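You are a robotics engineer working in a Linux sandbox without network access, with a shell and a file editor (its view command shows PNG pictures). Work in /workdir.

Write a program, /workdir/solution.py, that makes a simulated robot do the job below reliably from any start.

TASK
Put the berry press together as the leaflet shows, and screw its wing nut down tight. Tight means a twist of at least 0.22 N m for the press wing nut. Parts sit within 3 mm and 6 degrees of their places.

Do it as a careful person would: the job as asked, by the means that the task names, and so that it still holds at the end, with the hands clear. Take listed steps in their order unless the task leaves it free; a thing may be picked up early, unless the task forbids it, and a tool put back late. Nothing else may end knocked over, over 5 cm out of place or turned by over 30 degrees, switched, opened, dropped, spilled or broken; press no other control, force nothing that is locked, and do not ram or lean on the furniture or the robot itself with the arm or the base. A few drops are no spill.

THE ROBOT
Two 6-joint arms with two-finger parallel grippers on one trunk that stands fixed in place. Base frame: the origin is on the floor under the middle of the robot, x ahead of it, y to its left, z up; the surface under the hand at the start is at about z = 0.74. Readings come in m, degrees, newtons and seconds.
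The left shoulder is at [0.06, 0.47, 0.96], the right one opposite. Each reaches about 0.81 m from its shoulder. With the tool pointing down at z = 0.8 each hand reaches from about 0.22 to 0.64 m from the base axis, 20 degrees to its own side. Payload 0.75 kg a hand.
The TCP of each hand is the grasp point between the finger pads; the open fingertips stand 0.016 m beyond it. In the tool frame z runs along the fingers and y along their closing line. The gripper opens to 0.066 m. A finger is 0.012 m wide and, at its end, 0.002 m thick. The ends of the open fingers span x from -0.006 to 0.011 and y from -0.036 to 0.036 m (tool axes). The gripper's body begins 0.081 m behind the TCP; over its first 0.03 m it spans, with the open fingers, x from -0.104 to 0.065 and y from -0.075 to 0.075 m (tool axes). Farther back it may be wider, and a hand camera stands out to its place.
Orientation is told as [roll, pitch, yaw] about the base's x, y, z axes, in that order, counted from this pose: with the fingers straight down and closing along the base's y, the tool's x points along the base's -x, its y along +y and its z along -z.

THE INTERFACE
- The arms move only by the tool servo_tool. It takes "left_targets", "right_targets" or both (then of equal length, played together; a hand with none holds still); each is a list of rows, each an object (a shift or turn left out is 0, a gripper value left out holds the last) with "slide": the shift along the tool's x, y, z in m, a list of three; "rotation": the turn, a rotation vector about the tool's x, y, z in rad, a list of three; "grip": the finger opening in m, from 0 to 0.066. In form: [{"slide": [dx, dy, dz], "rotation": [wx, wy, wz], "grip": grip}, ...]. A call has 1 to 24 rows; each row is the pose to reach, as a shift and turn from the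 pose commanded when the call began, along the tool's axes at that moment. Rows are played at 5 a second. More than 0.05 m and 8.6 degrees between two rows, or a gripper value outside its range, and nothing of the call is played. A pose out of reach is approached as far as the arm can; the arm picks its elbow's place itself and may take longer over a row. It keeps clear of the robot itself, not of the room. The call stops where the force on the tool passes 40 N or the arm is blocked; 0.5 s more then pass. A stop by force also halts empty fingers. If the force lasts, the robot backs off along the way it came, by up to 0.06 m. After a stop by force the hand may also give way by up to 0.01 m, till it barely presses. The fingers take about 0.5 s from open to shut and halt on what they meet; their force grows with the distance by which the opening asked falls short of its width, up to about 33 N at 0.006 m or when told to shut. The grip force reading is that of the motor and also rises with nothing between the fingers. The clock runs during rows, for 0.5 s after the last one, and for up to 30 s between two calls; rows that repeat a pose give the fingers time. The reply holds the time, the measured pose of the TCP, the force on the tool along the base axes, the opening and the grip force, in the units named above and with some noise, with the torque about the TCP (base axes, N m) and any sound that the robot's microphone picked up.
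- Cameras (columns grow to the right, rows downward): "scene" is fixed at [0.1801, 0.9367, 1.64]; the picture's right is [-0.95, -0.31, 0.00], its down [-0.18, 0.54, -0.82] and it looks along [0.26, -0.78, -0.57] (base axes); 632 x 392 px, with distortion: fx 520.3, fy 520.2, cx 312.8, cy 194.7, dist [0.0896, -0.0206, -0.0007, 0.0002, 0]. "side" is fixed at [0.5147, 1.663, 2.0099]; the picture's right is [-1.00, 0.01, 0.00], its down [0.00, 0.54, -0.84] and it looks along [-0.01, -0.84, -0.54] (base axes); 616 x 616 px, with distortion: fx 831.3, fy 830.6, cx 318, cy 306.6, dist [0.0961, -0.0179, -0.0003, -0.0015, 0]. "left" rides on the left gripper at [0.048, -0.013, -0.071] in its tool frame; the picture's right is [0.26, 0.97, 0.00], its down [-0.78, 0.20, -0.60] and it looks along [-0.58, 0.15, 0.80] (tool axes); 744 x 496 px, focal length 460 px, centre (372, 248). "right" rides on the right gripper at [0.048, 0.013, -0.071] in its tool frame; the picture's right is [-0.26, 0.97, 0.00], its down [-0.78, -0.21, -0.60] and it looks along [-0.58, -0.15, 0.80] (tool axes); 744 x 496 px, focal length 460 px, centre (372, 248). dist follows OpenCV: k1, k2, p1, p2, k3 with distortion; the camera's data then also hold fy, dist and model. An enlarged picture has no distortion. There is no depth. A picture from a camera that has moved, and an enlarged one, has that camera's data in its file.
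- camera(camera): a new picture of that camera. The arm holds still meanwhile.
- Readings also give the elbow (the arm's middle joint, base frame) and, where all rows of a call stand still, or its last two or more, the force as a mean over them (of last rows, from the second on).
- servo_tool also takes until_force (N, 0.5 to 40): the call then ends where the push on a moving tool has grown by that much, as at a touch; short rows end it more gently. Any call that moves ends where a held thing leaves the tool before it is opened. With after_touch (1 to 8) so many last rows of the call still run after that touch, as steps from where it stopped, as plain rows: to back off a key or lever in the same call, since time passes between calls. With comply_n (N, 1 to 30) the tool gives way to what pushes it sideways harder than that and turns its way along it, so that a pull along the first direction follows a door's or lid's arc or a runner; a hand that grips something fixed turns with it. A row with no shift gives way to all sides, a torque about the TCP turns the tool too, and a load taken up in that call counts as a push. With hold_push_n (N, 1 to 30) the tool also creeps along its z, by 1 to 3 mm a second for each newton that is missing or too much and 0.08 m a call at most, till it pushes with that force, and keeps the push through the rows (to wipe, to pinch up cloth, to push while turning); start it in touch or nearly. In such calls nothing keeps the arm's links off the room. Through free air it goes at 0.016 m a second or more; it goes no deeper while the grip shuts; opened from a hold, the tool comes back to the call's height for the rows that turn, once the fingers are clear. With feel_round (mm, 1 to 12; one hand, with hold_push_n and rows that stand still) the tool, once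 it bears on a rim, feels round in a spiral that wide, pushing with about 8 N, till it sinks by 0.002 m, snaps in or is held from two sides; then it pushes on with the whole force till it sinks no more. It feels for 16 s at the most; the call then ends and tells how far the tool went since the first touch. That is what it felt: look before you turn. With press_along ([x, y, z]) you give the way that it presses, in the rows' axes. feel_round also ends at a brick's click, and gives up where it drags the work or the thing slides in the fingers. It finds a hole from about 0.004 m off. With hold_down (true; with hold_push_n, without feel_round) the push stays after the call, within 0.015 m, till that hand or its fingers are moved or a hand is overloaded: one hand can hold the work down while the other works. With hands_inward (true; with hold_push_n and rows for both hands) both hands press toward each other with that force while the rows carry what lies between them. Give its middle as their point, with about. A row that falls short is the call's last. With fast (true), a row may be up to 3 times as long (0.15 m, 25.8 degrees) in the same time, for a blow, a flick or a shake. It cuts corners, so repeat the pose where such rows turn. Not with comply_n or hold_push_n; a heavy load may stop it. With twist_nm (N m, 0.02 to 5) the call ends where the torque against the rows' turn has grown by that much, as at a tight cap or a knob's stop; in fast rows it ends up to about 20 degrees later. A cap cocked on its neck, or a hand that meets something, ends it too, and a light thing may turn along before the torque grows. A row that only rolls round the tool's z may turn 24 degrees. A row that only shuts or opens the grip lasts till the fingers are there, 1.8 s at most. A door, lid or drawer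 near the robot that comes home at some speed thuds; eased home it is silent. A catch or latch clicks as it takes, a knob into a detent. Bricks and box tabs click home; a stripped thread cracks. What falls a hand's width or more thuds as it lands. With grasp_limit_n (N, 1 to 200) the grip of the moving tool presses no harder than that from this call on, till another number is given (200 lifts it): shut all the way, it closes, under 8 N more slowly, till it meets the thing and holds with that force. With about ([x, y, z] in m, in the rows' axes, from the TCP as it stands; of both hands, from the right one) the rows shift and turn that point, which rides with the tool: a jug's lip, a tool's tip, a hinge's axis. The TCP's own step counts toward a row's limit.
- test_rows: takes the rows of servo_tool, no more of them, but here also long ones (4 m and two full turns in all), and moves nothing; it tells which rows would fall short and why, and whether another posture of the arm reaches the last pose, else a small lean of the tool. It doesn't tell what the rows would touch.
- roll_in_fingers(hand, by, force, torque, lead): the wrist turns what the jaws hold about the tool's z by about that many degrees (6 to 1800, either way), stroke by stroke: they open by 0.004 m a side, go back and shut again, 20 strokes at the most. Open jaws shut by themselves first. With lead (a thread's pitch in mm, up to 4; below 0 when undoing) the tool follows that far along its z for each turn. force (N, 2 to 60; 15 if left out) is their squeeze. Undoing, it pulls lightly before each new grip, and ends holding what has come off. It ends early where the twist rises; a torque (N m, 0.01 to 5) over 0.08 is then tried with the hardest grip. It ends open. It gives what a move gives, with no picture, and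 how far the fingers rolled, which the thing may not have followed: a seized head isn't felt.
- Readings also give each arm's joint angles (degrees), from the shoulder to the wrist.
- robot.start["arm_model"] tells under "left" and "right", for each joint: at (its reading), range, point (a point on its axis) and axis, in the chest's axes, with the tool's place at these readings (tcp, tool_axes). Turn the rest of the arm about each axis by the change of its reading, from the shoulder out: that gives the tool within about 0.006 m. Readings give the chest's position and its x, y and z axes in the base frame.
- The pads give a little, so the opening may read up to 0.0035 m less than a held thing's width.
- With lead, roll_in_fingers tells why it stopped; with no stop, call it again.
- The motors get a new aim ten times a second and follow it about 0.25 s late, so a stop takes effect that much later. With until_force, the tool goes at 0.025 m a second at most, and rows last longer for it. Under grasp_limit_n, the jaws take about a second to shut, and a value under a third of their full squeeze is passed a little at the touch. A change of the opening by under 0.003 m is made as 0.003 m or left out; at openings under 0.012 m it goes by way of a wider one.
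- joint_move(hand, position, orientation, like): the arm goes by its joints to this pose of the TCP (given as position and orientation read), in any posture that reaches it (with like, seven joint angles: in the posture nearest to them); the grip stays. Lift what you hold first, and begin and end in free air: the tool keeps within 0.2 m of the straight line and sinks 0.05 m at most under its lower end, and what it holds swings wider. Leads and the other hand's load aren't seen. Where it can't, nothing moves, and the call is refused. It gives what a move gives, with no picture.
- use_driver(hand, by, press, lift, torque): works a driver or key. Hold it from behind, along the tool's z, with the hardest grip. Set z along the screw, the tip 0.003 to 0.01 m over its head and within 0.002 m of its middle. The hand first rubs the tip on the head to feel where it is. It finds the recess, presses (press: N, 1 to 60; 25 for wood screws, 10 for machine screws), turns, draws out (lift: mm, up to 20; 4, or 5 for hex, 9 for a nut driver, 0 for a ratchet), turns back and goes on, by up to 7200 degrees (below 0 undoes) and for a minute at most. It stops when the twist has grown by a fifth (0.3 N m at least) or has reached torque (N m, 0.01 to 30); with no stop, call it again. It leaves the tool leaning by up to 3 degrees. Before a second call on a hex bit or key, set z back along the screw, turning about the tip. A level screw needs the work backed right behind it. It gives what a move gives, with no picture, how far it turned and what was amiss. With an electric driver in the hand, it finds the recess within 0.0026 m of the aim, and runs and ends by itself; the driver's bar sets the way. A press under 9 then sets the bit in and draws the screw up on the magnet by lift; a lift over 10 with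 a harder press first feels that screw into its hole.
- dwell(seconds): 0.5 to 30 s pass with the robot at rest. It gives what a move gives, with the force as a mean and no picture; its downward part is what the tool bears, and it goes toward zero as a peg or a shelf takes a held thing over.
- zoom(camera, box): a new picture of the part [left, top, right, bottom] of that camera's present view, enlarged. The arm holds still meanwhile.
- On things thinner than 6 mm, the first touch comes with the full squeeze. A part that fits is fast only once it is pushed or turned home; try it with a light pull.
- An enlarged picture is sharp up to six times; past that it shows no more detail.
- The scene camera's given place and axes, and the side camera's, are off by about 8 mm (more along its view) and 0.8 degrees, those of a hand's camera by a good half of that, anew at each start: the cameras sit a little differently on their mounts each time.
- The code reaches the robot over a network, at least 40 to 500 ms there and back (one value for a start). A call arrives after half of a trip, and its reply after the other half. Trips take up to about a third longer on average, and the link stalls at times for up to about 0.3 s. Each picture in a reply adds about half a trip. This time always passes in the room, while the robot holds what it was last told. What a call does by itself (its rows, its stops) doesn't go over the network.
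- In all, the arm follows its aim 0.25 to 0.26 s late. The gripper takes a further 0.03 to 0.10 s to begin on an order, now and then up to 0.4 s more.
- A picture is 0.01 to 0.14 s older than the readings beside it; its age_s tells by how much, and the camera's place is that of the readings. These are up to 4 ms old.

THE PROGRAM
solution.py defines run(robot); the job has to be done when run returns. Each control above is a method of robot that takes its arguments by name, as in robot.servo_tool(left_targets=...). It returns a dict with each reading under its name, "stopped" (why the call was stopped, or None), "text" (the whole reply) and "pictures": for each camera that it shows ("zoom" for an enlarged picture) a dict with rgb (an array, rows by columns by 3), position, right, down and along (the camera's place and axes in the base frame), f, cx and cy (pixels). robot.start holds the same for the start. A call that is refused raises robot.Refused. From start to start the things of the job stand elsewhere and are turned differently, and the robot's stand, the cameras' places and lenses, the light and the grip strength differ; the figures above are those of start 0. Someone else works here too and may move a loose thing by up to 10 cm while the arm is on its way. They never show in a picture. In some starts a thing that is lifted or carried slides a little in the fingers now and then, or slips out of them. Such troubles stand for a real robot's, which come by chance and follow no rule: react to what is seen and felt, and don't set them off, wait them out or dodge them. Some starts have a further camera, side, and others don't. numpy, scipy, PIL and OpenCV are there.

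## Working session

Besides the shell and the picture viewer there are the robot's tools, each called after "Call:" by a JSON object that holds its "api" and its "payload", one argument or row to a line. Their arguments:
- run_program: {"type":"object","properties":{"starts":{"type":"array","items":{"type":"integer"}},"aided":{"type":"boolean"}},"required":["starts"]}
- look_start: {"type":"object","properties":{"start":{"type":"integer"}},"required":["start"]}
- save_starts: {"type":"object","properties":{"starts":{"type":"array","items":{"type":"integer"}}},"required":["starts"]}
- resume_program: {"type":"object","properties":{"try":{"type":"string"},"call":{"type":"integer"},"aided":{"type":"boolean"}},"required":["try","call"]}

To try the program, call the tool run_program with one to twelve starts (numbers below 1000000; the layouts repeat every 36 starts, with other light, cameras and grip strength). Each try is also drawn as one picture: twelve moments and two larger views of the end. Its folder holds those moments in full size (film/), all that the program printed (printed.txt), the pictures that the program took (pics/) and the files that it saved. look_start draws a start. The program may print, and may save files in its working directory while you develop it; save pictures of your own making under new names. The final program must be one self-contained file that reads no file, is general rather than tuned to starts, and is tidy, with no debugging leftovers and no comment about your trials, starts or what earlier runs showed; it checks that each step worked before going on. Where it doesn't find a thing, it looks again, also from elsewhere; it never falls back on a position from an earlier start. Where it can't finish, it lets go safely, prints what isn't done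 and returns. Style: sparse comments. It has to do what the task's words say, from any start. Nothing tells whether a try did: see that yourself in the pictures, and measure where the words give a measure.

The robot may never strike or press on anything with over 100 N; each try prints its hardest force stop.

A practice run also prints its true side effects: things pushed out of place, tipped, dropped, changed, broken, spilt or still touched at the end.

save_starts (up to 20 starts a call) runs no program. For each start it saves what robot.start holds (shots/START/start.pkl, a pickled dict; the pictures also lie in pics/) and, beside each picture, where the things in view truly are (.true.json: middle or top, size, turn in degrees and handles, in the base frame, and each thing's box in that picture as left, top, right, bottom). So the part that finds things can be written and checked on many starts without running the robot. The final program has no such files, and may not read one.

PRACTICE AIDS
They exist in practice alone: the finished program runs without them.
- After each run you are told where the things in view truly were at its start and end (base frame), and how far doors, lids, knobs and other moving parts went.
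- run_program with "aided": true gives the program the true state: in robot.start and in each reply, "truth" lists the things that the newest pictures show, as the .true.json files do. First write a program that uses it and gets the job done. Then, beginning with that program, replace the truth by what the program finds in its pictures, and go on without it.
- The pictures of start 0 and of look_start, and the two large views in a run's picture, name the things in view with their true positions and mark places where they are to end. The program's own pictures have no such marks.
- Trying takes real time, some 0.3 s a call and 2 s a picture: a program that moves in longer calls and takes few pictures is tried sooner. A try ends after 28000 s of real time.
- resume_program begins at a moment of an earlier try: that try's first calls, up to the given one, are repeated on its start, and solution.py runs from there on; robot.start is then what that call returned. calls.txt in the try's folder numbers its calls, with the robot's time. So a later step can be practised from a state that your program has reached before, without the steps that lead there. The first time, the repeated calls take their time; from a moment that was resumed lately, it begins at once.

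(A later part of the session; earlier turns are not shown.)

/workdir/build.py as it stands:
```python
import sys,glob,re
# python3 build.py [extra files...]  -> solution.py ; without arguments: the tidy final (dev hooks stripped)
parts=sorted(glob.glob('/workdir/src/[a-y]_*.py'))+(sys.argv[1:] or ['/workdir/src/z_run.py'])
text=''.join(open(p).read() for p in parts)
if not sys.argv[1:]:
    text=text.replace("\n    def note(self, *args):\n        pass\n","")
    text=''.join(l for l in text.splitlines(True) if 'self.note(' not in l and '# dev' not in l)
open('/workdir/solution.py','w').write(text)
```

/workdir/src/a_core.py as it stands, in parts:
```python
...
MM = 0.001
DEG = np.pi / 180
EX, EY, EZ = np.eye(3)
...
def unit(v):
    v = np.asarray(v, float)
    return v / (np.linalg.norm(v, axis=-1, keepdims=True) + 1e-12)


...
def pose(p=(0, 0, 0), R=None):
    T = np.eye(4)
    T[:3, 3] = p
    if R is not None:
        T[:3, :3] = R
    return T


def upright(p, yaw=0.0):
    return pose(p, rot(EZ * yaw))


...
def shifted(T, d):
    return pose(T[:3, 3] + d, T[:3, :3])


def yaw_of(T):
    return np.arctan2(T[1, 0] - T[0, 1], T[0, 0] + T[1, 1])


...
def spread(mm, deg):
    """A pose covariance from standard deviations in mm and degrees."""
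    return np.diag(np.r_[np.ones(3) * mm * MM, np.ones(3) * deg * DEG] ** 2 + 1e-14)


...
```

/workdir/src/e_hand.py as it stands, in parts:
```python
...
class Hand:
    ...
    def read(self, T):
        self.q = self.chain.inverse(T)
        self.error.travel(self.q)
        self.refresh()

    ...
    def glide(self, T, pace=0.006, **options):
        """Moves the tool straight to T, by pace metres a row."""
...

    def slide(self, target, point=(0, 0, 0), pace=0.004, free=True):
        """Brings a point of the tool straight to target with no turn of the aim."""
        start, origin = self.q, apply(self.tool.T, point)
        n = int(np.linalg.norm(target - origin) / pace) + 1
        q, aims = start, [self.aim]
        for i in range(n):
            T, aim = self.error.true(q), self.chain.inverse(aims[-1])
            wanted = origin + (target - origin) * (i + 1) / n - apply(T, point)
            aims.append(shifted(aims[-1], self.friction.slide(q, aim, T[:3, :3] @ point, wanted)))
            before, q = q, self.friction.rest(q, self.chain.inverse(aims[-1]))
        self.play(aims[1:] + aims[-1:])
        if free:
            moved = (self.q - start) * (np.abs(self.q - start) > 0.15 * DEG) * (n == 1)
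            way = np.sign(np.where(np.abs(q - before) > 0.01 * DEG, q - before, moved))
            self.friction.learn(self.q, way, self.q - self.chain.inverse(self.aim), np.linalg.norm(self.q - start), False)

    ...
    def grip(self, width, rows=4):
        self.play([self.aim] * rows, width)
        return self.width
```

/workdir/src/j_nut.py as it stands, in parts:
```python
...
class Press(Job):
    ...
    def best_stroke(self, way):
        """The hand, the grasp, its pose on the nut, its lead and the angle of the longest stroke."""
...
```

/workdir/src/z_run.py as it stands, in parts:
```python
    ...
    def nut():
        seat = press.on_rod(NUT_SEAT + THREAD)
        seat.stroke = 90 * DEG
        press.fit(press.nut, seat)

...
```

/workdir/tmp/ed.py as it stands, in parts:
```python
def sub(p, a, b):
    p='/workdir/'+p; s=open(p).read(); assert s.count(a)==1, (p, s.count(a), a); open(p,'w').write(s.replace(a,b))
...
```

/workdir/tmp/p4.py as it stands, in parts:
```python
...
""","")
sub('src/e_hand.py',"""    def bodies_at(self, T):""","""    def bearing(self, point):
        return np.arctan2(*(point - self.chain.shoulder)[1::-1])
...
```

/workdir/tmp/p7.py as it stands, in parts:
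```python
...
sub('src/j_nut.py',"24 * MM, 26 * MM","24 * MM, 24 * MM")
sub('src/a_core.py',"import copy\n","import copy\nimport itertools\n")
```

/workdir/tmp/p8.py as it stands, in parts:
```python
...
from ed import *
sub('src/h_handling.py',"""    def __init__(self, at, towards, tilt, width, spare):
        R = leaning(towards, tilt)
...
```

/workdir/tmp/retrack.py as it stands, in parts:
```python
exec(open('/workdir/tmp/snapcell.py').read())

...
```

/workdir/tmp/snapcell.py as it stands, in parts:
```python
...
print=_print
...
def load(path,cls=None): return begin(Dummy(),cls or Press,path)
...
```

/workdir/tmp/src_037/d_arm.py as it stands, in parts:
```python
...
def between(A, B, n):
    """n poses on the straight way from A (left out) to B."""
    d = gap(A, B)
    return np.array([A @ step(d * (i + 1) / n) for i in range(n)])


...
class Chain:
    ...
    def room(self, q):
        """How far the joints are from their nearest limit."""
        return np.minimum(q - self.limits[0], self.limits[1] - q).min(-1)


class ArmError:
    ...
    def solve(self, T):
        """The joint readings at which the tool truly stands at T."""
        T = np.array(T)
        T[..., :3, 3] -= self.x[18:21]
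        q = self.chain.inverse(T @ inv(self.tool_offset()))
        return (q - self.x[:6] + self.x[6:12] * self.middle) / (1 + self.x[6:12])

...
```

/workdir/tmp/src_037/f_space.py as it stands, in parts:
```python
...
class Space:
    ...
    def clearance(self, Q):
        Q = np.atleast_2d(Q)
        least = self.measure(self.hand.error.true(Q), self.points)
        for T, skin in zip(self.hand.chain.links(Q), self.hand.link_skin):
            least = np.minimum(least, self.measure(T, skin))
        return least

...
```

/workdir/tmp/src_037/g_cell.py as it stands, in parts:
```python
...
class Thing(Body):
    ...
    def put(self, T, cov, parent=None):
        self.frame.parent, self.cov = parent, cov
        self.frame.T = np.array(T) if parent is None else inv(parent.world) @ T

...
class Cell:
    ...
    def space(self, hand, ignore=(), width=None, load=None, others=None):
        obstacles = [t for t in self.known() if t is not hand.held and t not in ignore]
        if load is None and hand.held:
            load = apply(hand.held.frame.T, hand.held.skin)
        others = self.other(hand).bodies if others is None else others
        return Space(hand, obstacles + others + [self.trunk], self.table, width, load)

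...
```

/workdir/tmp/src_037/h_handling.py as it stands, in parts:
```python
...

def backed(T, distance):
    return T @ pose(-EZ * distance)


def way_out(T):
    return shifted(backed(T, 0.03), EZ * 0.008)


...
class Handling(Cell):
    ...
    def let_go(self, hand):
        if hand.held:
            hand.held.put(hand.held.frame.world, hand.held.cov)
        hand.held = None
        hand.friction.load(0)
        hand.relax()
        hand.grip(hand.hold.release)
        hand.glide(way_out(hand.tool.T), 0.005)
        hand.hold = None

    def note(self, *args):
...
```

```bash
cd /workdir; cat tmp/snapcell.py; cat off.py | head -40; cat tmp/ed.py; ls runs/039_start233/snap* | tail -3
```

```text
import os
os.chdir('/workdir/tmp')
import sys; sys.path.insert(0,'/workdir')
exec(open('/workdir/off.py').read())
exec(open('/workdir/exp/trace.py').read())
print=_print
class Dummy: 
    start={}; Refused=Exception
def load(path,cls=None): return begin(Dummy(),cls or Press,path)
def load_see(path,cls=None,after=True):
    pre,vs,subs,a,k,post=pickle.load(open(path,'rb'))
    s=(post if after and post else pre)
    start=s['start'] or os.path.join(os.path.dirname(path),'start.pkl')
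    spy=Dummy(); spy.start=pickle.load(open(start,'rb'))
    cell=(cls or Press)(spy); restore(cell,s)
    views=[]
    for name,png,f,c in vs:
        o=[x for x in cell.hands+cell.eyes if x.name==name][0]
        v=View(dict(rgb=cv2.imdecode(png,1),f=f,cx=c[0]+.5,cy=c[1]+.5,position=[0,0,0],right=EX,down=EY,along=EZ),getattr(o,'camera',None) or o.frame)
        views.append(v)
    return cell,views,[cell.things[i] for i in subs],a,k
# offline cell from true places
exec(open('/workdir/dev.py').read())
class R:
    def __init__(s,i): s.start=pickle.load(open(f'/workdir/shots/{i}/start.pkl','rb'))
def truths(i):
    out={}
    for f in glob.glob(f'/workdir/shots/{i}/pics/*.true.json'):
        d=json.load(open(f))
        for t in (d if isinstance(d,list) else d.get('things',[])): out[t['name']]=t
    return out
def park(cell,h): h.read(cell.rest_pose(h))
def offline(i,cls=None):
    cell=(cls or Handling)(R(i))
    cell.base.put(upright([.53,-.05,.74]),spread(1,1)); cell.rack.put(upright([.55,.22,.74]),spread(1,1)); cell.unpack()
    tr=truths(i)
    for t in cell.parts:
        k=[v for n,v in tr.items() if t.name in n]
        if k: t.put(upright([*k[0]['centre'][:2],.74],k[0]['yaw']*DEG),spread(1,1))
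    for h in cell.hands: park(cell,h)
    return cell
def sub(p, a, b):
    p='/workdir/'+p; s=open(p).read(); assert s.count(a)==1, (p, s.count(a), a); open(p,'w').write(s.replace(a,b))
def cut(p, a, b, new):
    p='/workdir/'+p; s=open(p).read(); i=s.index(a); j=s.index(b,i+1) if b else len(s); open(p,'w').write(s[:i]+new+s[j:])
runs/039_start233/snap_14.pkl
runs/039_start233/snap_15.pkl
runs/039_start233/snap_end.pkl
```

```bash
cd /workdir; python3 - <<'EOF'
exec(open('tmp/ed.py').read())
sub('src/e_hand.py','''    def slide(self, target, point=(0, 0, 0), pace=0.004, free=True):
''','''    def drawn_in(self, T):
        """The pose T, shifted toward the shoulder by as much as the arm is too short for it."""
        inward = unit(self.chain.shoulder - backed(T, self.chain.hand)[:3, 3])
        poses = np.array([shifted(T, inward * d) for d in np.arange(25) * MM])
        return poses[np.argmax(self.error.solve(poses)[:, 2] > self.chain.limits[0, 2])]

    def slide(self, target, point=(0, 0, 0), pace=0.004, free=True):
''')
sub('src/h_handling.py','''def backed(T, distance):
    return T @ pose(-EZ * distance)


''','')
sub('src/a_core.py','''def yaw_of(T):
''','''def backed(T, distance):
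    return T @ pose(-EZ * distance)


def yaw_of(T):
''')
sub('src/h_handling.py','''        hand.grip(hand.hold.release)
        hand.glide(way_out(hand.tool.T), 0.005)
        hand.hold = None
''','''        hand.grip(hand.hold.release)
        hand.hold = None
        hand.glide(hand.drawn_in(way_out(hand.tool.T)), 0.005)
''')
EOF
cat > tmp/cover.py <<'EOF'
exec(open('/workdir/tmp/snapcell.py').read())
import glob
for s in (233,236):
    c=load('/workdir/runs/039_start%d/snap_end.pkl'%s); h=c.right
    T=way_out(h.tool.T); D=h.drawn_in(T)
    path=h.error.solve(between(h.tool.T,D,8))
    print(s,'q',np.round(h.q/DEG),'out',np.round(h.error.solve(T)/DEG),'shift',np.round((D-T)[:3,3]/MM,1),'room',np.round(h.chain.room(path)/DEG),'clear',np.round(c.space(h,others=[]).clearance(path)/MM,1))
for p in sorted(glob.glob('/workdir/runs/03[79]_start*/snap_15.pkl')):
    c=load(p); out=[]
    for z in (198,188):
        for yaw in range(0,180,6):
            c.nut.put(c.base.frame.T@upright(EZ*z*MM,yaw*DEG),spread(1,1))
            try:
                r=c.best_stroke(1); out.append(r[-1]/DEG)
            except Trouble: out.append(0)
    out=np.array(out).reshape(2,-1)
    print(p[14:26],out.min(1),out.argmin(1)*6,(out==0).sum())
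EOF
time python3 tmp/cover.py
```

```text
233 q [ 55.  68.   2. -32.  92.  70.] out [ 56.  65.  -2. -33.  96.  69.] shift [-5.9 -8.2 -4.5] room [-8. -6. -4. -3. -2. -1. -0.  0.] clear [23.3 29.3 40.  40.  40.  40.  40.  40. ]
236 q [ 56.  67.   4. -39.  94.  64.] out [ 58.  66.  -2. -40.  99.  63.] shift [-5.5 -8.5 -4.3] room [-7. -5. -4. -2. -1. -0.  0.  1.] clear [25.  30.7 36.2 40.  40.  40.  40.  40. ]
037_start131 [35. 35.] [12 12] 0
037_start132 [30. 35.] [120  12] 0
037_start133 [35. 35.] [12 12] 0
037_start134 [35. 35.] [12 12] 0
037_start135 [35. 35.] [12 12] 0
037_start136 [35. 35.] [12 12] 0
037_start137 [35. 35.] [12 12] 0
037_start138 [35. 35.] [12 12] 0
037_start139 [30. 35.] [120  12] 0
037_start140 [35. 35.] [12 12] 0
037_start142 [30. 30.] [120 120] 0
037_start143 [35. 35.] [12 12] 0
039_start228 [30. 40.] [120  18] 0
039_start229 [30. 35.] [120  12] 0
039_start230 [35. 35.] [12 12] 0
039_start231 [35. 40.] [ 12 126] 0
039_start232 [35. 40.] [12 18] 0
039_start233 [40. 35.] [18 12] 0
039_start234 [35. 35.] [12 12] 0
039_start235 [35. 35.] [12 12] 0
039_start236 [35. 35.] [12 12] 0
039_start237 [35. 35.] [12 12] 0
039_start238 [30. 30.] [120 120] 0
039_start239 [30. 35.] [120  12] 0
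real	2m17.960s
user	4m32.681s
sys	0m0.310s
```

```bash
cd /workdir; python3 build.py exp/trace.py src/z_run.py exp/full.py; python3 -c "
import ast;ast.parse(open('/workdir/solution.py').read())"
```

```text
(no output)
```

Call:
{"api": "run_program", "payload": {
  "starts": [233,236,240,241,242,243,244,245,246,247,248,249],
  "aided": true
}}

```text
start 233: the program ran to its end; ended at 2187 s after 1199 calls; force stops 0; side effects: none; picture: runs/040_start233/film.png
truly, at the start (base frame, m): press stave middle [0.502, 0.284, 0.803], turned -90.0 degrees; press stave middle [0.502, 0.22, 0.803], turned -90.0 degrees; press stave middle [0.502, 0.156, 0.803], turned -90.0 degrees; press stave middle [0.55, 0.284, 0.803], turned -90.0 degrees; press stave middle [0.55, 0.22, 0.803], turned -90.0 degrees; press stave middle [0.55, 0.156, 0.803], turned -90.0 degrees; press stave middle [0.598, 0.284, 0.803], turned -90.0 degrees; press stave middle [0.598, 0.22, 0.803], turned -90.0 degrees; press stave middle [0.598, 0.156, 0.803], turned -90.0 degrees; drain grid middle [0.668, -0.253, 0.75], turned -87.0 degrees; basket hoop middle [0.483, -0.279, 0.758], turned -57.0 degrees; pressing plate middle [0.516, -0.444, 0.783], turned -101.0 degrees; pressing block middle [0.63, -0.366, 0.756], turned -89.0 degrees; thrust collar middle [0.64, -0.449, 0.745], turned -115.0 degrees; press wing nut middle [0.71, -0.35, 0.758], turned -91.0 degrees
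truly, at the end (base frame, m): press stave middle [0.582, -0.031, 0.835], turned -70.0 degrees; press stave middle [0.558, -0.098, 0.835], turned -150.0 degrees; press stave middle [0.474, -0.05, 0.835], turned -90.0 degrees; press stave middle [0.558, -0.001, 0.835], turned -30.0 degrees; press stave middle [0.52, 0.005, 0.835], turned 10.0 degrees; press stave middle [0.52, -0.105, 0.835], turned 170.0 degrees; press stave middle [0.582, -0.069, 0.835], turned -110.0 degrees; press stave middle [0.487, -0.086, 0.835], turned -50.0 degrees; press stave middle [0.487, -0.015, 0.835], turned -130.0 degrees; drain grid middle [0.53, -0.05, 0.79], turned -62.0 degrees; basket hoop middle [0.53, -0.05, 0.893], turned -90.0 degrees; pressing plate middle [0.53, -0.05, 0.842], turned -170.0 degrees; pressing block middle [0.531, -0.05, 0.901], turned -78.0 degrees; thrust collar middle [0.531, -0.049, 0.922], turned -85.0 degrees; press wing nut middle [0.53, -0.05, 0.946], turned -118.0 degrees
DONE xyz [ -0.1   0.  188.1] yaw 62.1 tilt 0.4 TRUE [  0.   0. 206.] yaw -118.0 tilt 0; believed [  0.   -0.  205.5]
real 2092 s, robot 2186 s, calls 1199

start 236: the program ran to its end; ended at 2257 s after 1215 calls; force stops 0; side effects: none; picture: runs/040_start236/film.png
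truly, at the start (base frame, m): press stave middle [0.502, 0.284, 0.803], turned -90.0 degrees; press stave middle [0.502, 0.22, 0.803], turned -90.0 degrees; press stave middle [0.502, 0.156, 0.803], turned -90.0 degrees; press stave middle [0.55, 0.284, 0.803], turned -90.0 degrees; press stave middle [0.55, 0.22, 0.803], turned -90.0 degrees; press stave middle [0.55, 0.156, 0.803], turned -90.0 degrees; press stave middle [0.598, 0.284, 0.803], turned -90.0 degrees; press stave middle [0.598, 0.22, 0.803], turned -90.0 degrees; press stave middle [0.598, 0.156, 0.803], turned -90.0 degrees; drain grid middle [0.644, -0.248, 0.75], turned -75.0 degrees; basket hoop middle [0.482, -0.252, 0.758], turned -96.0 degrees; pressing plate middle [0.517, -0.412, 0.783], turned -80.0 degrees; pressing block middle [0.628, -0.381, 0.756], turned -83.0 degrees; thrust collar middle [0.614, -0.449, 0.745], turned -88.0 degrees; press wing nut middle [0.721, -0.363, 0.758], turned -78.0 degrees
truly, at the end (base frame, m): press stave middle [0.582, -0.031, 0.835], turned -69.0 degrees; press stave middle [0.558, -0.098, 0.835], turned -150.0 degrees; press stave middle [0.474, -0.05, 0.835], turned -91.0 degrees; press stave middle [0.558, -0.001, 0.835], turned -30.0 degrees; press stave middle [0.52, 0.005, 0.835], turned 10.0 degrees; press stave middle [0.52, -0.105, 0.835], turned 170.0 degrees; press stave middle [0.582, -0.069, 0.835], turned -110.0 degrees; press stave middle [0.487, -0.085, 0.835], turned -50.0 degrees; press stave middle [0.487, -0.015, 0.835], turned -130.0 degrees; drain grid middle [0.53, -0.05, 0.79], turned -116.0 degrees; basket hoop middle [0.531, -0.05, 0.893], turned -90.0 degrees; pressing plate middle [0.529, -0.05, 0.842], turned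 -153.0 degrees; pressing block middle [0.53, -0.051, 0.901], turned 6.0 degrees; thrust collar middle [0.531, -0.05, 0.922], turned -38.0 degrees; press wing nut middle [0.53, -0.05, 0.946], turned 63.0 degrees
the pressing plate is not where it was
DONE xyz [ -0.1   0.1 188.1] yaw 62.7 tilt 0.3 TRUE [  0.   0. 206.] yaw 63.0 tilt 0; believed [  0.    0.1 205.5]
real 2142 s, robot 2257 s, calls 1215

start 240: the program ran to its end; ended at 2248 s after 1230 calls; force stops 0; side effects: none; picture: runs/040_start240/film.png
truly, at the start (base frame, m): press stave middle [0.502, 0.284, 0.803], turned -90.0 degrees; press stave middle [0.502, 0.22, 0.803], turned -90.0 degrees; press stave middle [0.502, 0.156, 0.803], turned -90.0 degrees; press stave middle [0.55, 0.284, 0.803], turned -90.0 degrees; press stave middle [0.55, 0.22, 0.803], turned -90.0 degrees; press stave middle [0.55, 0.156, 0.803], turned -90.0 degrees; press stave middle [0.598, 0.284, 0.803], turned -90.0 degrees; press stave middle [0.598, 0.22, 0.803], turned -90.0 degrees; press stave middle [0.598, 0.156, 0.803], turned -90.0 degrees; drain grid middle [0.63, -0.256, 0.75], turned -89.0 degrees; basket hoop middle [0.477, -0.259, 0.758], turned -86.0 degrees; pressing plate middle [0.501, -0.421, 0.783], turned -116.0 degrees; pressing block middle [0.629, -0.389, 0.756], turned -81.0 degrees; thrust collar middle [0.674, -0.459, 0.745], turned -107.0 degrees; press wing nut middle [0.705, -0.353, 0.758], turned -101.0 degrees
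truly, at the end (base frame, m): press stave middle [0.583, -0.031, 0.835], turned -70.0 degrees; press stave middle [0.558, -0.098, 0.835], turned -150.0 degrees; press stave middle [0.474, -0.05, 0.835], turned -90.0 degrees; press stave middle [0.558, -0.002, 0.835], turned -31.0 degrees; press stave middle [0.52, 0.005, 0.835], turned 10.0 degrees; press stave middle [0.521, -0.105, 0.835], turned 170.0 degrees; press stave middle [0.583, -0.069, 0.835], turned -110.0 degrees; press stave middle [0.487, -0.086, 0.835], turned -50.0 degrees; press stave middle [0.488, -0.014, 0.835], turned -130.0 degrees; drain grid middle [0.53, -0.049, 0.79], turned -132.0 degrees; basket hoop middle [0.531, -0.049, 0.893], turned -89.0 degrees; pressing plate middle [0.531, -0.05, 0.842], turned -119.0 degrees; pressing block middle [0.531, -0.049, 0.901], turned 19.0 degrees; thrust collar middle [0.531, -0.05, 0.922], turned -57.0 degrees; press wing nut middle [0.53, -0.05, 0.946], turned -121.0 degrees
out of the right arm's reach
DONE xyz [ -0.1   0.  188.1] yaw 59.5 tilt 0.5 TRUE [  0.   0. 206.] yaw -121.0 tilt 0; believed [  0.   -0.  205.5]
real 2145 s, robot 2248 s, calls 1230

start 241: the program ran to its end; ended at 2334 s after 1218 calls; force stops 0; side effects: none; picture: runs/040_start241/film.png
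truly, at the start (base frame, m): press stave middle [0.502, 0.284, 0.803], turned -90.0 degrees; press stave middle [0.502, 0.22, 0.803], turned -90.0 degrees; press stave middle [0.502, 0.156, 0.803], turned -90.0 degrees; press stave middle [0.55, 0.284, 0.803], turned -90.0 degrees; press stave middle [0.55, 0.22, 0.803], turned -90.0 degrees; press stave middle [0.55, 0.156, 0.803], turned -90.0 degrees; press stave middle [0.598, 0.284, 0.803], turned -90.0 degrees; press stave middle [0.598, 0.22, 0.803], turned -90.0 degrees; press stave middle [0.598, 0.156, 0.803], turned -90.0 degrees; drain grid middle [0.65, -0.251, 0.75], turned -86.0 degrees; basket hoop middle [0.481, -0.255, 0.758], turned -106.0 degrees; pressing plate middle [0.43, -0.438, 0.783], turned -103.0 degrees; pressing block middle [0.685, -0.348, 0.756], turned -86.0 degrees; thrust collar middle [0.53, -0.447, 0.745], turned -52.0 degrees; press wing nut middle [0.601, -0.442, 0.758], turned -118.0 degrees
truly, at the end (base frame, m): press stave middle [0.582, -0.031, 0.835], turned -69.0 degrees; press stave middle [0.558, -0.099, 0.835], turned -150.0 degrees; press stave middle [0.474, -0.05, 0.835], turned -90.0 degrees; press stave middle [0.558, -0.001, 0.835], turned -30.0 degrees; press stave middle [0.52, 0.005, 0.835], turned 10.0 degrees; press stave middle [0.521, -0.105, 0.835], turned 171.0 degrees; press stave middle [0.583, -0.069, 0.835], turned -110.0 degrees; press stave middle [0.487, -0.086, 0.835], turned -50.0 degrees; press stave middle [0.487, -0.014, 0.835], turned -130.0 degrees; drain grid middle [0.53, -0.05, 0.79], turned -125.0 degrees; basket hoop middle [0.53, -0.049, 0.893], turned -90.0 degrees; pressing plate middle [0.529, -0.049, 0.842], turned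 -180.0 degrees; pressing block middle [0.53, -0.051, 0.901], turned 3.0 degrees; thrust collar middle [0.531, -0.049, 0.922], turned -22.0 degrees; press wing nut middle [0.53, -0.05, 0.946], turned -121.0 degrees
the pressing block is not where it was
DONE xyz [ -0.1   0.1 188. ] yaw 59.2 tilt 0.5 TRUE [  0.   0. 206.] yaw -121.0 tilt 0; believed [  0.1   0.  205.4]
real 2184 s, robot 2334 s, calls 1218

start 242: the program ran to its end; ended at 2283 s after 1257 calls; force stops 0; side effects: none; picture: runs/040_start242/film.png
truly, at the start (base frame, m): press stave middle [0.502, 0.284, 0.803], turned -90.0 degrees; press stave middle [0.502, 0.22, 0.803], turned -90.0 degrees; press stave middle [0.502, 0.156, 0.803], turned -90.0 degrees; press stave middle [0.55, 0.284, 0.803], turned -90.0 degrees; press stave middle [0.55, 0.22, 0.803], turned -90.0 degrees; press stave middle [0.55, 0.156, 0.803], turned -90.0 degrees; press stave middle [0.598, 0.284, 0.803], turned -90.0 degrees; press stave middle [0.598, 0.22, 0.803], turned -90.0 degrees; press stave middle [0.598, 0.156, 0.803], turned -90.0 degrees; drain grid middle [0.618, -0.26, 0.75], turned -93.0 degrees; basket hoop middle [0.466, -0.286, 0.758], turned -92.0 degrees; pressing plate middle [0.378, -0.443, 0.783], turned -94.0 degrees; pressing block middle [0.621, -0.347, 0.756], turned -92.0 degrees; thrust collar middle [0.532, -0.402, 0.745], turned -73.0 degrees; press wing nut middle [0.671, -0.43, 0.758], turned -99.0 degrees
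truly, at the end (base frame, m): press stave middle [0.583, -0.031, 0.835], turned -70.0 degrees; press stave middle [0.558, -0.098, 0.835], turned -150.0 degrees; press stave middle [0.474, -0.05, 0.835], turned -90.0 degrees; press stave middle [0.558, -0.001, 0.835], turned -31.0 degrees; press stave middle [0.521, 0.005, 0.835], turned 10.0 degrees; press stave middle [0.521, -0.105, 0.835], turned 170.0 degrees; press stave middle [0.582, -0.069, 0.835], turned -110.0 degrees; press stave middle [0.487, -0.086, 0.835], turned -51.0 degrees; press stave middle [0.488, -0.014, 0.835], turned -130.0 degrees; drain grid middle [0.529, -0.05, 0.79], turned 7.0 degrees; basket hoop middle [0.531, -0.051, 0.893], turned 90.0 degrees; pressing plate middle [0.53, -0.049, 0.842], turned -167.0 degrees; pressing block middle [0.531, -0.05, 0.901], turned -79.0 degrees; thrust collar middle [0.531, -0.05, 0.922], turned -31.0 degrees; press wing nut middle [0.53, -0.05, 0.946], turned -120.0 degrees
DONE xyz [ -0.    0.  188.2] yaw 59.6 tilt 0.1 TRUE [  0.   0. 206.] yaw -120.0 tilt 0; believed [  0.    0.  205.6]
real 2176 s, robot 2282 s, calls 1257

start 243: the program ran to its end; ended at 2294 s after 1188 calls; force stops 0; side effects: none; picture: runs/040_start243/film.png
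truly, at the start (base frame, m): press stave middle [0.502, 0.284, 0.803], turned -90.0 degrees; press stave middle [0.502, 0.22, 0.803], turned -90.0 degrees; press stave middle [0.502, 0.156, 0.803], turned -90.0 degrees; press stave middle [0.55, 0.284, 0.803], turned -90.0 degrees; press stave middle [0.55, 0.22, 0.803], turned -90.0 degrees; press stave middle [0.55, 0.156, 0.803], turned -90.0 degrees; press stave middle [0.598, 0.284, 0.803], turned -90.0 degrees; press stave middle [0.598, 0.22, 0.803], turned -90.0 degrees; press stave middle [0.598, 0.156, 0.803], turned -90.0 degrees; drain grid middle [0.683, -0.226, 0.75], turned -124.0 degrees; basket hoop middle [0.437, -0.27, 0.758], turned -82.0 degrees; pressing plate middle [0.469, -0.443, 0.783], turned -56.0 degrees; pressing block middle [0.633, -0.367, 0.756], turned -64.0 degrees; thrust collar middle [0.691, -0.449, 0.745], turned -105.0 degrees; press wing nut middle [0.701, -0.358, 0.758], turned -86.0 degrees
truly, at the end (base frame, m): press stave middle [0.583, -0.031, 0.835], turned -70.0 degrees; press stave middle [0.558, -0.098, 0.835], turned -150.0 degrees; press stave middle [0.474, -0.05, 0.835], turned -90.0 degrees; press stave middle [0.558, -0.001, 0.835], turned -31.0 degrees; press stave middle [0.52, 0.005, 0.835], turned 10.0 degrees; press stave middle [0.52, -0.105, 0.835], turned 170.0 degrees; press stave middle [0.582, -0.069, 0.835], turned -110.0 degrees; press stave middle [0.488, -0.086, 0.835], turned -50.0 degrees; press stave middle [0.487, -0.013, 0.835], turned -130.0 degrees; drain grid middle [0.53, -0.05, 0.79], turned -115.0 degrees; basket hoop middle [0.531, -0.05, 0.893], turned 89.0 degrees; pressing plate middle [0.53, -0.051, 0.842], turned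 27.0 degrees; pressing block middle [0.53, -0.05, 0.901], turned -53.0 degrees; thrust collar middle [0.53, -0.049, 0.922], turned -135.0 degrees; press wing nut middle [0.53, -0.05, 0.946], turned -121.0 degrees
DONE xyz [ -0.    0.1 188.1] yaw 59.7 tilt 0.3 TRUE [  0.   0. 206.] yaw -121.0 tilt 0; believed [  0.    0.  205.6]
real 2170 s, robot 2293 s, calls 1188

start 244: the program ran to its end; ended at 2380 s after 1232 calls; force stops 0; side effects: none; picture: runs/040_start244/film.png
truly, at the start (base frame, m): press stave middle [0.502, 0.284, 0.803], turned -90.0 degrees; press stave middle [0.502, 0.22, 0.803], turned -90.0 degrees; press stave middle [0.502, 0.156, 0.803], turned -90.0 degrees; press stave middle [0.55, 0.284, 0.803], turned -90.0 degrees; press stave middle [0.55, 0.22, 0.803], turned -90.0 degrees; press stave middle [0.55, 0.156, 0.803], turned -90.0 degrees; press stave middle [0.598, 0.284, 0.803], turned -90.0 degrees; press stave middle [0.598, 0.22, 0.803], turned -90.0 degrees; press stave middle [0.598, 0.156, 0.803], turned -90.0 degrees; drain grid middle [0.698, -0.244, 0.75], turned -89.0 degrees; basket hoop middle [0.437, -0.281, 0.758], turned -101.0 degrees; pressing plate middle [0.514, -0.428, 0.783], turned -92.0 degrees; pressing block middle [0.591, -0.305, 0.756], turned -85.0 degrees; thrust collar middle [0.66, -0.429, 0.745], turned -85.0 degrees; press wing nut middle [0.72, -0.392, 0.758], turned -85.0 degrees
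truly, at the end (base frame, m): press stave middle [0.582, -0.03, 0.835], turned -70.0 degrees; press stave middle [0.558, -0.098, 0.835], turned -150.0 degrees; press stave middle [0.474, -0.05, 0.835], turned -90.0 degrees; press stave middle [0.558, -0.001, 0.835], turned -30.0 degrees; press stave middle [0.52, 0.005, 0.835], turned 10.0 degrees; press stave middle [0.521, -0.105, 0.835], turned 171.0 degrees; press stave middle [0.582, -0.069, 0.835], turned -110.0 degrees; press stave middle [0.487, -0.086, 0.835], turned -50.0 degrees; press stave middle [0.487, -0.014, 0.835], turned -130.0 degrees; drain grid middle [0.53, -0.05, 0.79], turned -80.0 degrees; basket hoop middle [0.531, -0.049, 0.893], turned 91.0 degrees; pressing plate middle [0.53, -0.049, 0.842], turned -26.0 degrees; pressing block middle [0.531, -0.049, 0.901], turned -75.0 degrees; thrust collar middle [0.53, -0.05, 0.922], turned -57.0 degrees; press wing nut middle [0.53, -0.05, 0.946], turned -121.0 degrees
the thrust collar is not where it was
DONE xyz [ -0.2   0.  188.1] yaw 58.8 tilt 0.5 TRUE [  0.   0. 206.] yaw -121.0 tilt 0; believed [ -0.   -0.  205.6]
real 2203 s, robot 2380 s, calls 1232

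start 245: the program ran to its end; ended at 2491 s after 1238 calls; force stops 0; side effects: none; picture: runs/040_start245/film.png
truly, at the start (base frame, m): press stave middle [0.502, 0.284, 0.803], turned -90.0 degrees; press stave middle [0.502, 0.22, 0.803], turned -90.0 degrees; press stave middle [0.502, 0.156, 0.803], turned -90.0 degrees; press stave middle [0.55, 0.284, 0.803], turned -90.0 degrees; press stave middle [0.55, 0.22, 0.803], turned -90.0 degrees; press stave middle [0.55, 0.156, 0.803], turned -90.0 degrees; press stave middle [0.598, 0.284, 0.803], turned -90.0 degrees; press stave middle [0.598, 0.22, 0.803], turned -90.0 degrees; press stave middle [0.598, 0.156, 0.803], turned -90.0 degrees; drain grid middle [0.643, -0.257, 0.75], turned -76.0 degrees; basket hoop middle [0.432, -0.245, 0.758], turned -109.0 degrees; pressing plate middle [0.452, -0.463, 0.783], turned -121.0 degrees; pressing block middle [0.58, -0.397, 0.756], turned -97.0 degrees; thrust collar middle [0.639, -0.468, 0.745], turned -58.0 degrees; press wing nut middle [0.692, -0.391, 0.758], turned -98.0 degrees
truly, at the end (base frame, m): press stave middle [0.582, -0.031, 0.835], turned -69.0 degrees; press stave middle [0.558, -0.099, 0.835], turned -150.0 degrees; press stave middle [0.474, -0.05, 0.835], turned -90.0 degrees; press stave middle [0.558, -0.002, 0.835], turned -30.0 degrees; press stave middle [0.52, 0.005, 0.835], turned 10.0 degrees; press stave middle [0.52, -0.105, 0.835], turned 170.0 degrees; press stave middle [0.582, -0.069, 0.835], turned -110.0 degrees; press stave middle [0.487, -0.086, 0.835], turned -50.0 degrees; press stave middle [0.487, -0.013, 0.835], turned -130.0 degrees; drain grid middle [0.53, -0.05, 0.79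], turned -118.0 degrees; basket hoop middle [0.529, -0.05, 0.893], turned -90.0 degrees; pressing plate middle [0.53, -0.049, 0.842], turned 167.0 degrees; pressing block middle [0.53, -0.05, 0.901], turned -97.0 degrees; thrust collar middle [0.53, -0.05, 0.922], turned -88.0 degrees; press wing nut middle [0.53, -0.05, 0.946], turned -113.0 degrees
DONE xyz [ -0.1   0.  188.1] yaw 66.7 tilt 0.5 TRUE [  0.   0. 206.] yaw -113.0 tilt 0; believed [  0.1  -0.  205.6]
real 2224 s, robot 2491 s, calls 1238

start 246: the program ran to its end; ended at 2649 s after 1226 calls; force stops 0; side effects: none; picture: runs/040_start246/film.png
truly, at the start (base frame, m): press stave middle [0.502, 0.284, 0.803], turned -90.0 degrees; press stave middle [0.502, 0.22, 0.803], turned -90.0 degrees; press stave middle [0.502, 0.156, 0.803], turned -90.0 degrees; press stave middle [0.55, 0.284, 0.803], turned -90.0 degrees; press stave middle [0.55, 0.22, 0.803], turned -90.0 degrees; press stave middle [0.55, 0.156, 0.803], turned -90.0 degrees; press stave middle [0.598, 0.284, 0.803], turned -90.0 degrees; press stave middle [0.598, 0.22, 0.803], turned -90.0 degrees; press stave middle [0.598, 0.156, 0.803], turned -90.0 degrees; drain grid middle [0.586, -0.246, 0.75], turned -64.0 degrees; basket hoop middle [0.409, -0.234, 0.758], turned -111.0 degrees; pressing plate middle [0.408, -0.442, 0.783], turned -123.0 degrees; pressing block middle [0.71, -0.312, 0.756], turned -105.0 degrees; thrust collar middle [0.578, -0.462, 0.745], turned -102.0 degrees; press wing nut middle [0.719, -0.411, 0.758], turned -111.0 degrees
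truly, at the end (base frame, m): press stave middle [0.582, -0.031, 0.835], turned -70.0 degrees; press stave middle [0.558, -0.098, 0.835], turned -150.0 degrees; press stave middle [0.474, -0.05, 0.835], turned -90.0 degrees; press stave middle [0.558, -0.002, 0.835], turned -30.0 degrees; press stave middle [0.52, 0.005, 0.835], turned 10.0 degrees; press stave middle [0.52, -0.105, 0.835], turned 170.0 degrees; press stave middle [0.583, -0.069, 0.835], turned -109.0 degrees; press stave middle [0.487, -0.086, 0.835], turned -50.0 degrees; press stave middle [0.487, -0.014, 0.835], turned -130.0 degrees; drain grid middle [0.529, -0.05, 0.79], turned -98.0 degrees; basket hoop middle [0.53, -0.051, 0.893], turned -90.0 degrees; pressing plate middle [0.529, -0.049, 0.842], turned -44.0 degrees; pressing block middle [0.531, -0.05, 0.901], turned -44.0 degrees; thrust collar middle [0.531, -0.05, 0.922], turned -152.0 degrees; press wing nut middle [0.53, -0.05, 0.946], turned -109.0 degrees
the pressing plate is not where it was
DONE xyz [ -0.1   0.  188. ] yaw 70.8 tilt 0.4 TRUE [  0.   0. 206.] yaw -109.0 tilt 0; believed [ -0.   -0.  205.4]
real 2410 s, robot 2649 s, calls 1226

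start 247: the program ran to its end; ended at 2497 s after 1329 calls; force stops 0; side effects: none; picture: runs/040_start247/film.png
truly, at the start (base frame, m): press stave middle [0.502, 0.284, 0.803], turned -90.0 degrees; press stave middle [0.502, 0.22, 0.803], turned -90.0 degrees; press stave middle [0.502, 0.156, 0.803], turned -90.0 degrees; press stave middle [0.55, 0.284, 0.803], turned -90.0 degrees; press stave middle [0.55, 0.22, 0.803], turned -90.0 degrees; press stave middle [0.55, 0.156, 0.803], turned -90.0 degrees; press stave middle [0.598, 0.284, 0.803], turned -90.0 degrees; press stave middle [0.598, 0.22, 0.803], turned -90.0 degrees; press stave middle [0.598, 0.156, 0.803], turned -90.0 degrees; drain grid middle [0.682, -0.25, 0.75], turned -66.0 degrees; basket hoop middle [0.419, -0.259, 0.758], turned -77.0 degrees; pressing plate middle [0.46, -0.421, 0.783], turned -74.0 degrees; pressing block middle [0.637, -0.364, 0.756], turned -110.0 degrees; thrust collar middle [0.723, -0.445, 0.745], turned -93.0 degrees; press wing nut middle [0.761, -0.361, 0.758], turned -109.0 degrees
truly, at the end (base frame, m): press stave middle [0.583, -0.031, 0.835], turned -69.0 degrees; press stave middle [0.558, -0.098, 0.835], turned -150.0 degrees; press stave middle [0.474, -0.049, 0.835], turned -90.0 degrees; press stave middle [0.558, -0.002, 0.835], turned -30.0 degrees; press stave middle [0.52, 0.005, 0.835], turned 10.0 degrees; press stave middle [0.521, -0.104, 0.835], turned 170.0 degrees; press stave middle [0.583, -0.069, 0.835], turned -109.0 degrees; press stave middle [0.489, -0.084, 0.835], turned -50.0 degrees; press stave middle [0.487, -0.014, 0.835], turned -130.0 degrees; drain grid middle [0.531, -0.05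, 0.79], turned -60.0 degrees; basket hoop middle [0.532, -0.049, 0.893], turned 91.0 degrees; pressing plate middle [0.529, -0.049, 0.842], turned 71.0 degrees; pressing block middle [0.531, -0.05, 0.901], turned -5.0 degrees; thrust collar middle [0.53, -0.05, 0.922], turned -65.0 degrees; press wing nut middle [0.53, -0.05, 0.946], turned -102.0 degrees
out of the right arm's reach
no way to set the pressing plate down
DONE xyz [ -0.  -0. 188.] yaw 77.8 tilt 0.4 TRUE [  0.   0. 206.] yaw -102.0 tilt 0; believed [  0.1   0.  205.5]
real 2372 s, robot 2497 s, calls 1329

start 248: the program ran to its end; ended at 2591 s after 1295 calls; force stops 0; side effects: none; picture: runs/040_start248/film.png
truly, at the start (base frame, m): press stave middle [0.502, 0.284, 0.803], turned -90.0 degrees; press stave middle [0.502, 0.22, 0.803], turned -90.0 degrees; press stave middle [0.502, 0.156, 0.803], turned -90.0 degrees; press stave middle [0.55, 0.284, 0.803], turned -90.0 degrees; press stave middle [0.55, 0.22, 0.803], turned -90.0 degrees; press stave middle [0.55, 0.156, 0.803], turned -90.0 degrees; press stave middle [0.598, 0.284, 0.803], turned -90.0 degrees; press stave middle [0.598, 0.22, 0.803], turned -90.0 degrees; press stave middle [0.598, 0.156, 0.803], turned -90.0 degrees; drain grid middle [0.626, -0.26, 0.75], turned -85.0 degrees; basket hoop middle [0.439, -0.246, 0.758], turned -109.0 degrees; pressing plate middle [0.465, -0.434, 0.783], turned -74.0 degrees; pressing block middle [0.68, -0.381, 0.756], turned -81.0 degrees; thrust collar middle [0.577, -0.427, 0.745], turned -90.0 degrees; press wing nut middle [0.72, -0.268, 0.758], turned -90.0 degrees
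truly, at the end (base frame, m): press stave middle [0.582, -0.031, 0.835], turned -70.0 degrees; press stave middle [0.558, -0.098, 0.835], turned -150.0 degrees; press stave middle [0.475, -0.05, 0.835], turned -90.0 degrees; press stave middle [0.558, -0.001, 0.835], turned -31.0 degrees; press stave middle [0.52, 0.005, 0.835], turned 10.0 degrees; press stave middle [0.52, -0.105, 0.835], turned 171.0 degrees; press stave middle [0.583, -0.069, 0.835], turned -110.0 degrees; press stave middle [0.487, -0.086, 0.835], turned -50.0 degrees; press stave middle [0.487, -0.014, 0.835], turned -130.0 degrees; drain grid middle [0.53, -0.05, 0.79], turned -134.0 degrees; basket hoop middle [0.53, -0.049, 0.893], turned -89.0 degrees; pressing plate middle [0.53, -0.049, 0.842], turned -98.0 degrees; pressing block middle [0.531, -0.05, 0.901], turned -51.0 degrees; thrust collar middle [0.53, -0.05, 0.922], turned -41.0 degrees; press wing nut middle [0.53, -0.05, 0.946], turned -96.0 degrees
out of the right arm's reach
no way to set the pressing plate down
DONE xyz [ -0.    0.  188.1] yaw 84.2 tilt 0.3 TRUE [  0.   0. 206.] yaw -96.0 tilt 0; believed [  0.    0.  205.5]
real 2374 s, robot 2591 s, calls 1295

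start 249: the program ran to its end; ended at 2191 s after 1197 calls; force stops 0; side effects: none; picture: runs/040_start249/film.png
truly, at the start (base frame, m): press stave middle [0.502, 0.284, 0.803], turned -90.0 degrees; press stave middle [0.502, 0.22, 0.803], turned -90.0 degrees; press stave middle [0.502, 0.156, 0.803], turned -90.0 degrees; press stave middle [0.55, 0.284, 0.803], turned -90.0 degrees; press stave middle [0.55, 0.22, 0.803], turned -90.0 degrees; press stave middle [0.55, 0.156, 0.803], turned -90.0 degrees; press stave middle [0.598, 0.284, 0.803], turned -90.0 degrees; press stave middle [0.598, 0.22, 0.803], turned -90.0 degrees; press stave middle [0.598, 0.156, 0.803], turned -90.0 degrees; drain grid middle [0.605, -0.248, 0.75], turned -111.0 degrees; basket hoop middle [0.413, -0.253, 0.758], turned -108.0 degrees; pressing plate middle [0.437, -0.434, 0.783], turned -83.0 degrees; pressing block middle [0.639, -0.394, 0.756], turned -76.0 degrees; thrust collar middle [0.566, -0.418, 0.745], turned -84.0 degrees; press wing nut middle [0.754, -0.313, 0.758], turned -69.0 degrees
truly, at the end (base frame, m): press stave middle [0.582, -0.031, 0.835], turned -70.0 degrees; press stave middle [0.558, -0.098, 0.835], turned -150.0 degrees; press stave middle [0.475, -0.05, 0.835], turned -91.0 degrees; press stave middle [0.558, -0.002, 0.835], turned -31.0 degrees; press stave middle [0.52, 0.005, 0.835], turned 9.0 degrees; press stave middle [0.52, -0.105, 0.835], turned 170.0 degrees; press stave middle [0.583, -0.069, 0.835], turned -110.0 degrees; press stave middle [0.487, -0.086, 0.835], turned -50.0 degrees; press stave middle [0.487, -0.014, 0.835], turned -129.0 degrees; drain grid middle [0.53, -0.05, 0.79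], turned -150.0 degrees; basket hoop middle [0.531, -0.05, 0.893], turned 90.0 degrees; pressing plate middle [0.529, -0.049, 0.842], turned -1.0 degrees; pressing block middle [0.531, -0.049, 0.901], turned -56.0 degrees; thrust collar middle [0.531, -0.049, 0.922], turned 27.0 degrees; press wing nut middle [0.53, -0.05, 0.946], turned 76.0 degrees
DONE xyz [ -0.1  -0.  188. ] yaw 76.2 tilt 0.4 TRUE [  0.   0. 206.] yaw 76.0 tilt 0; believed [  0.   -0.  205.5]
real 2044 s, robot 2191 s, calls 1197
```

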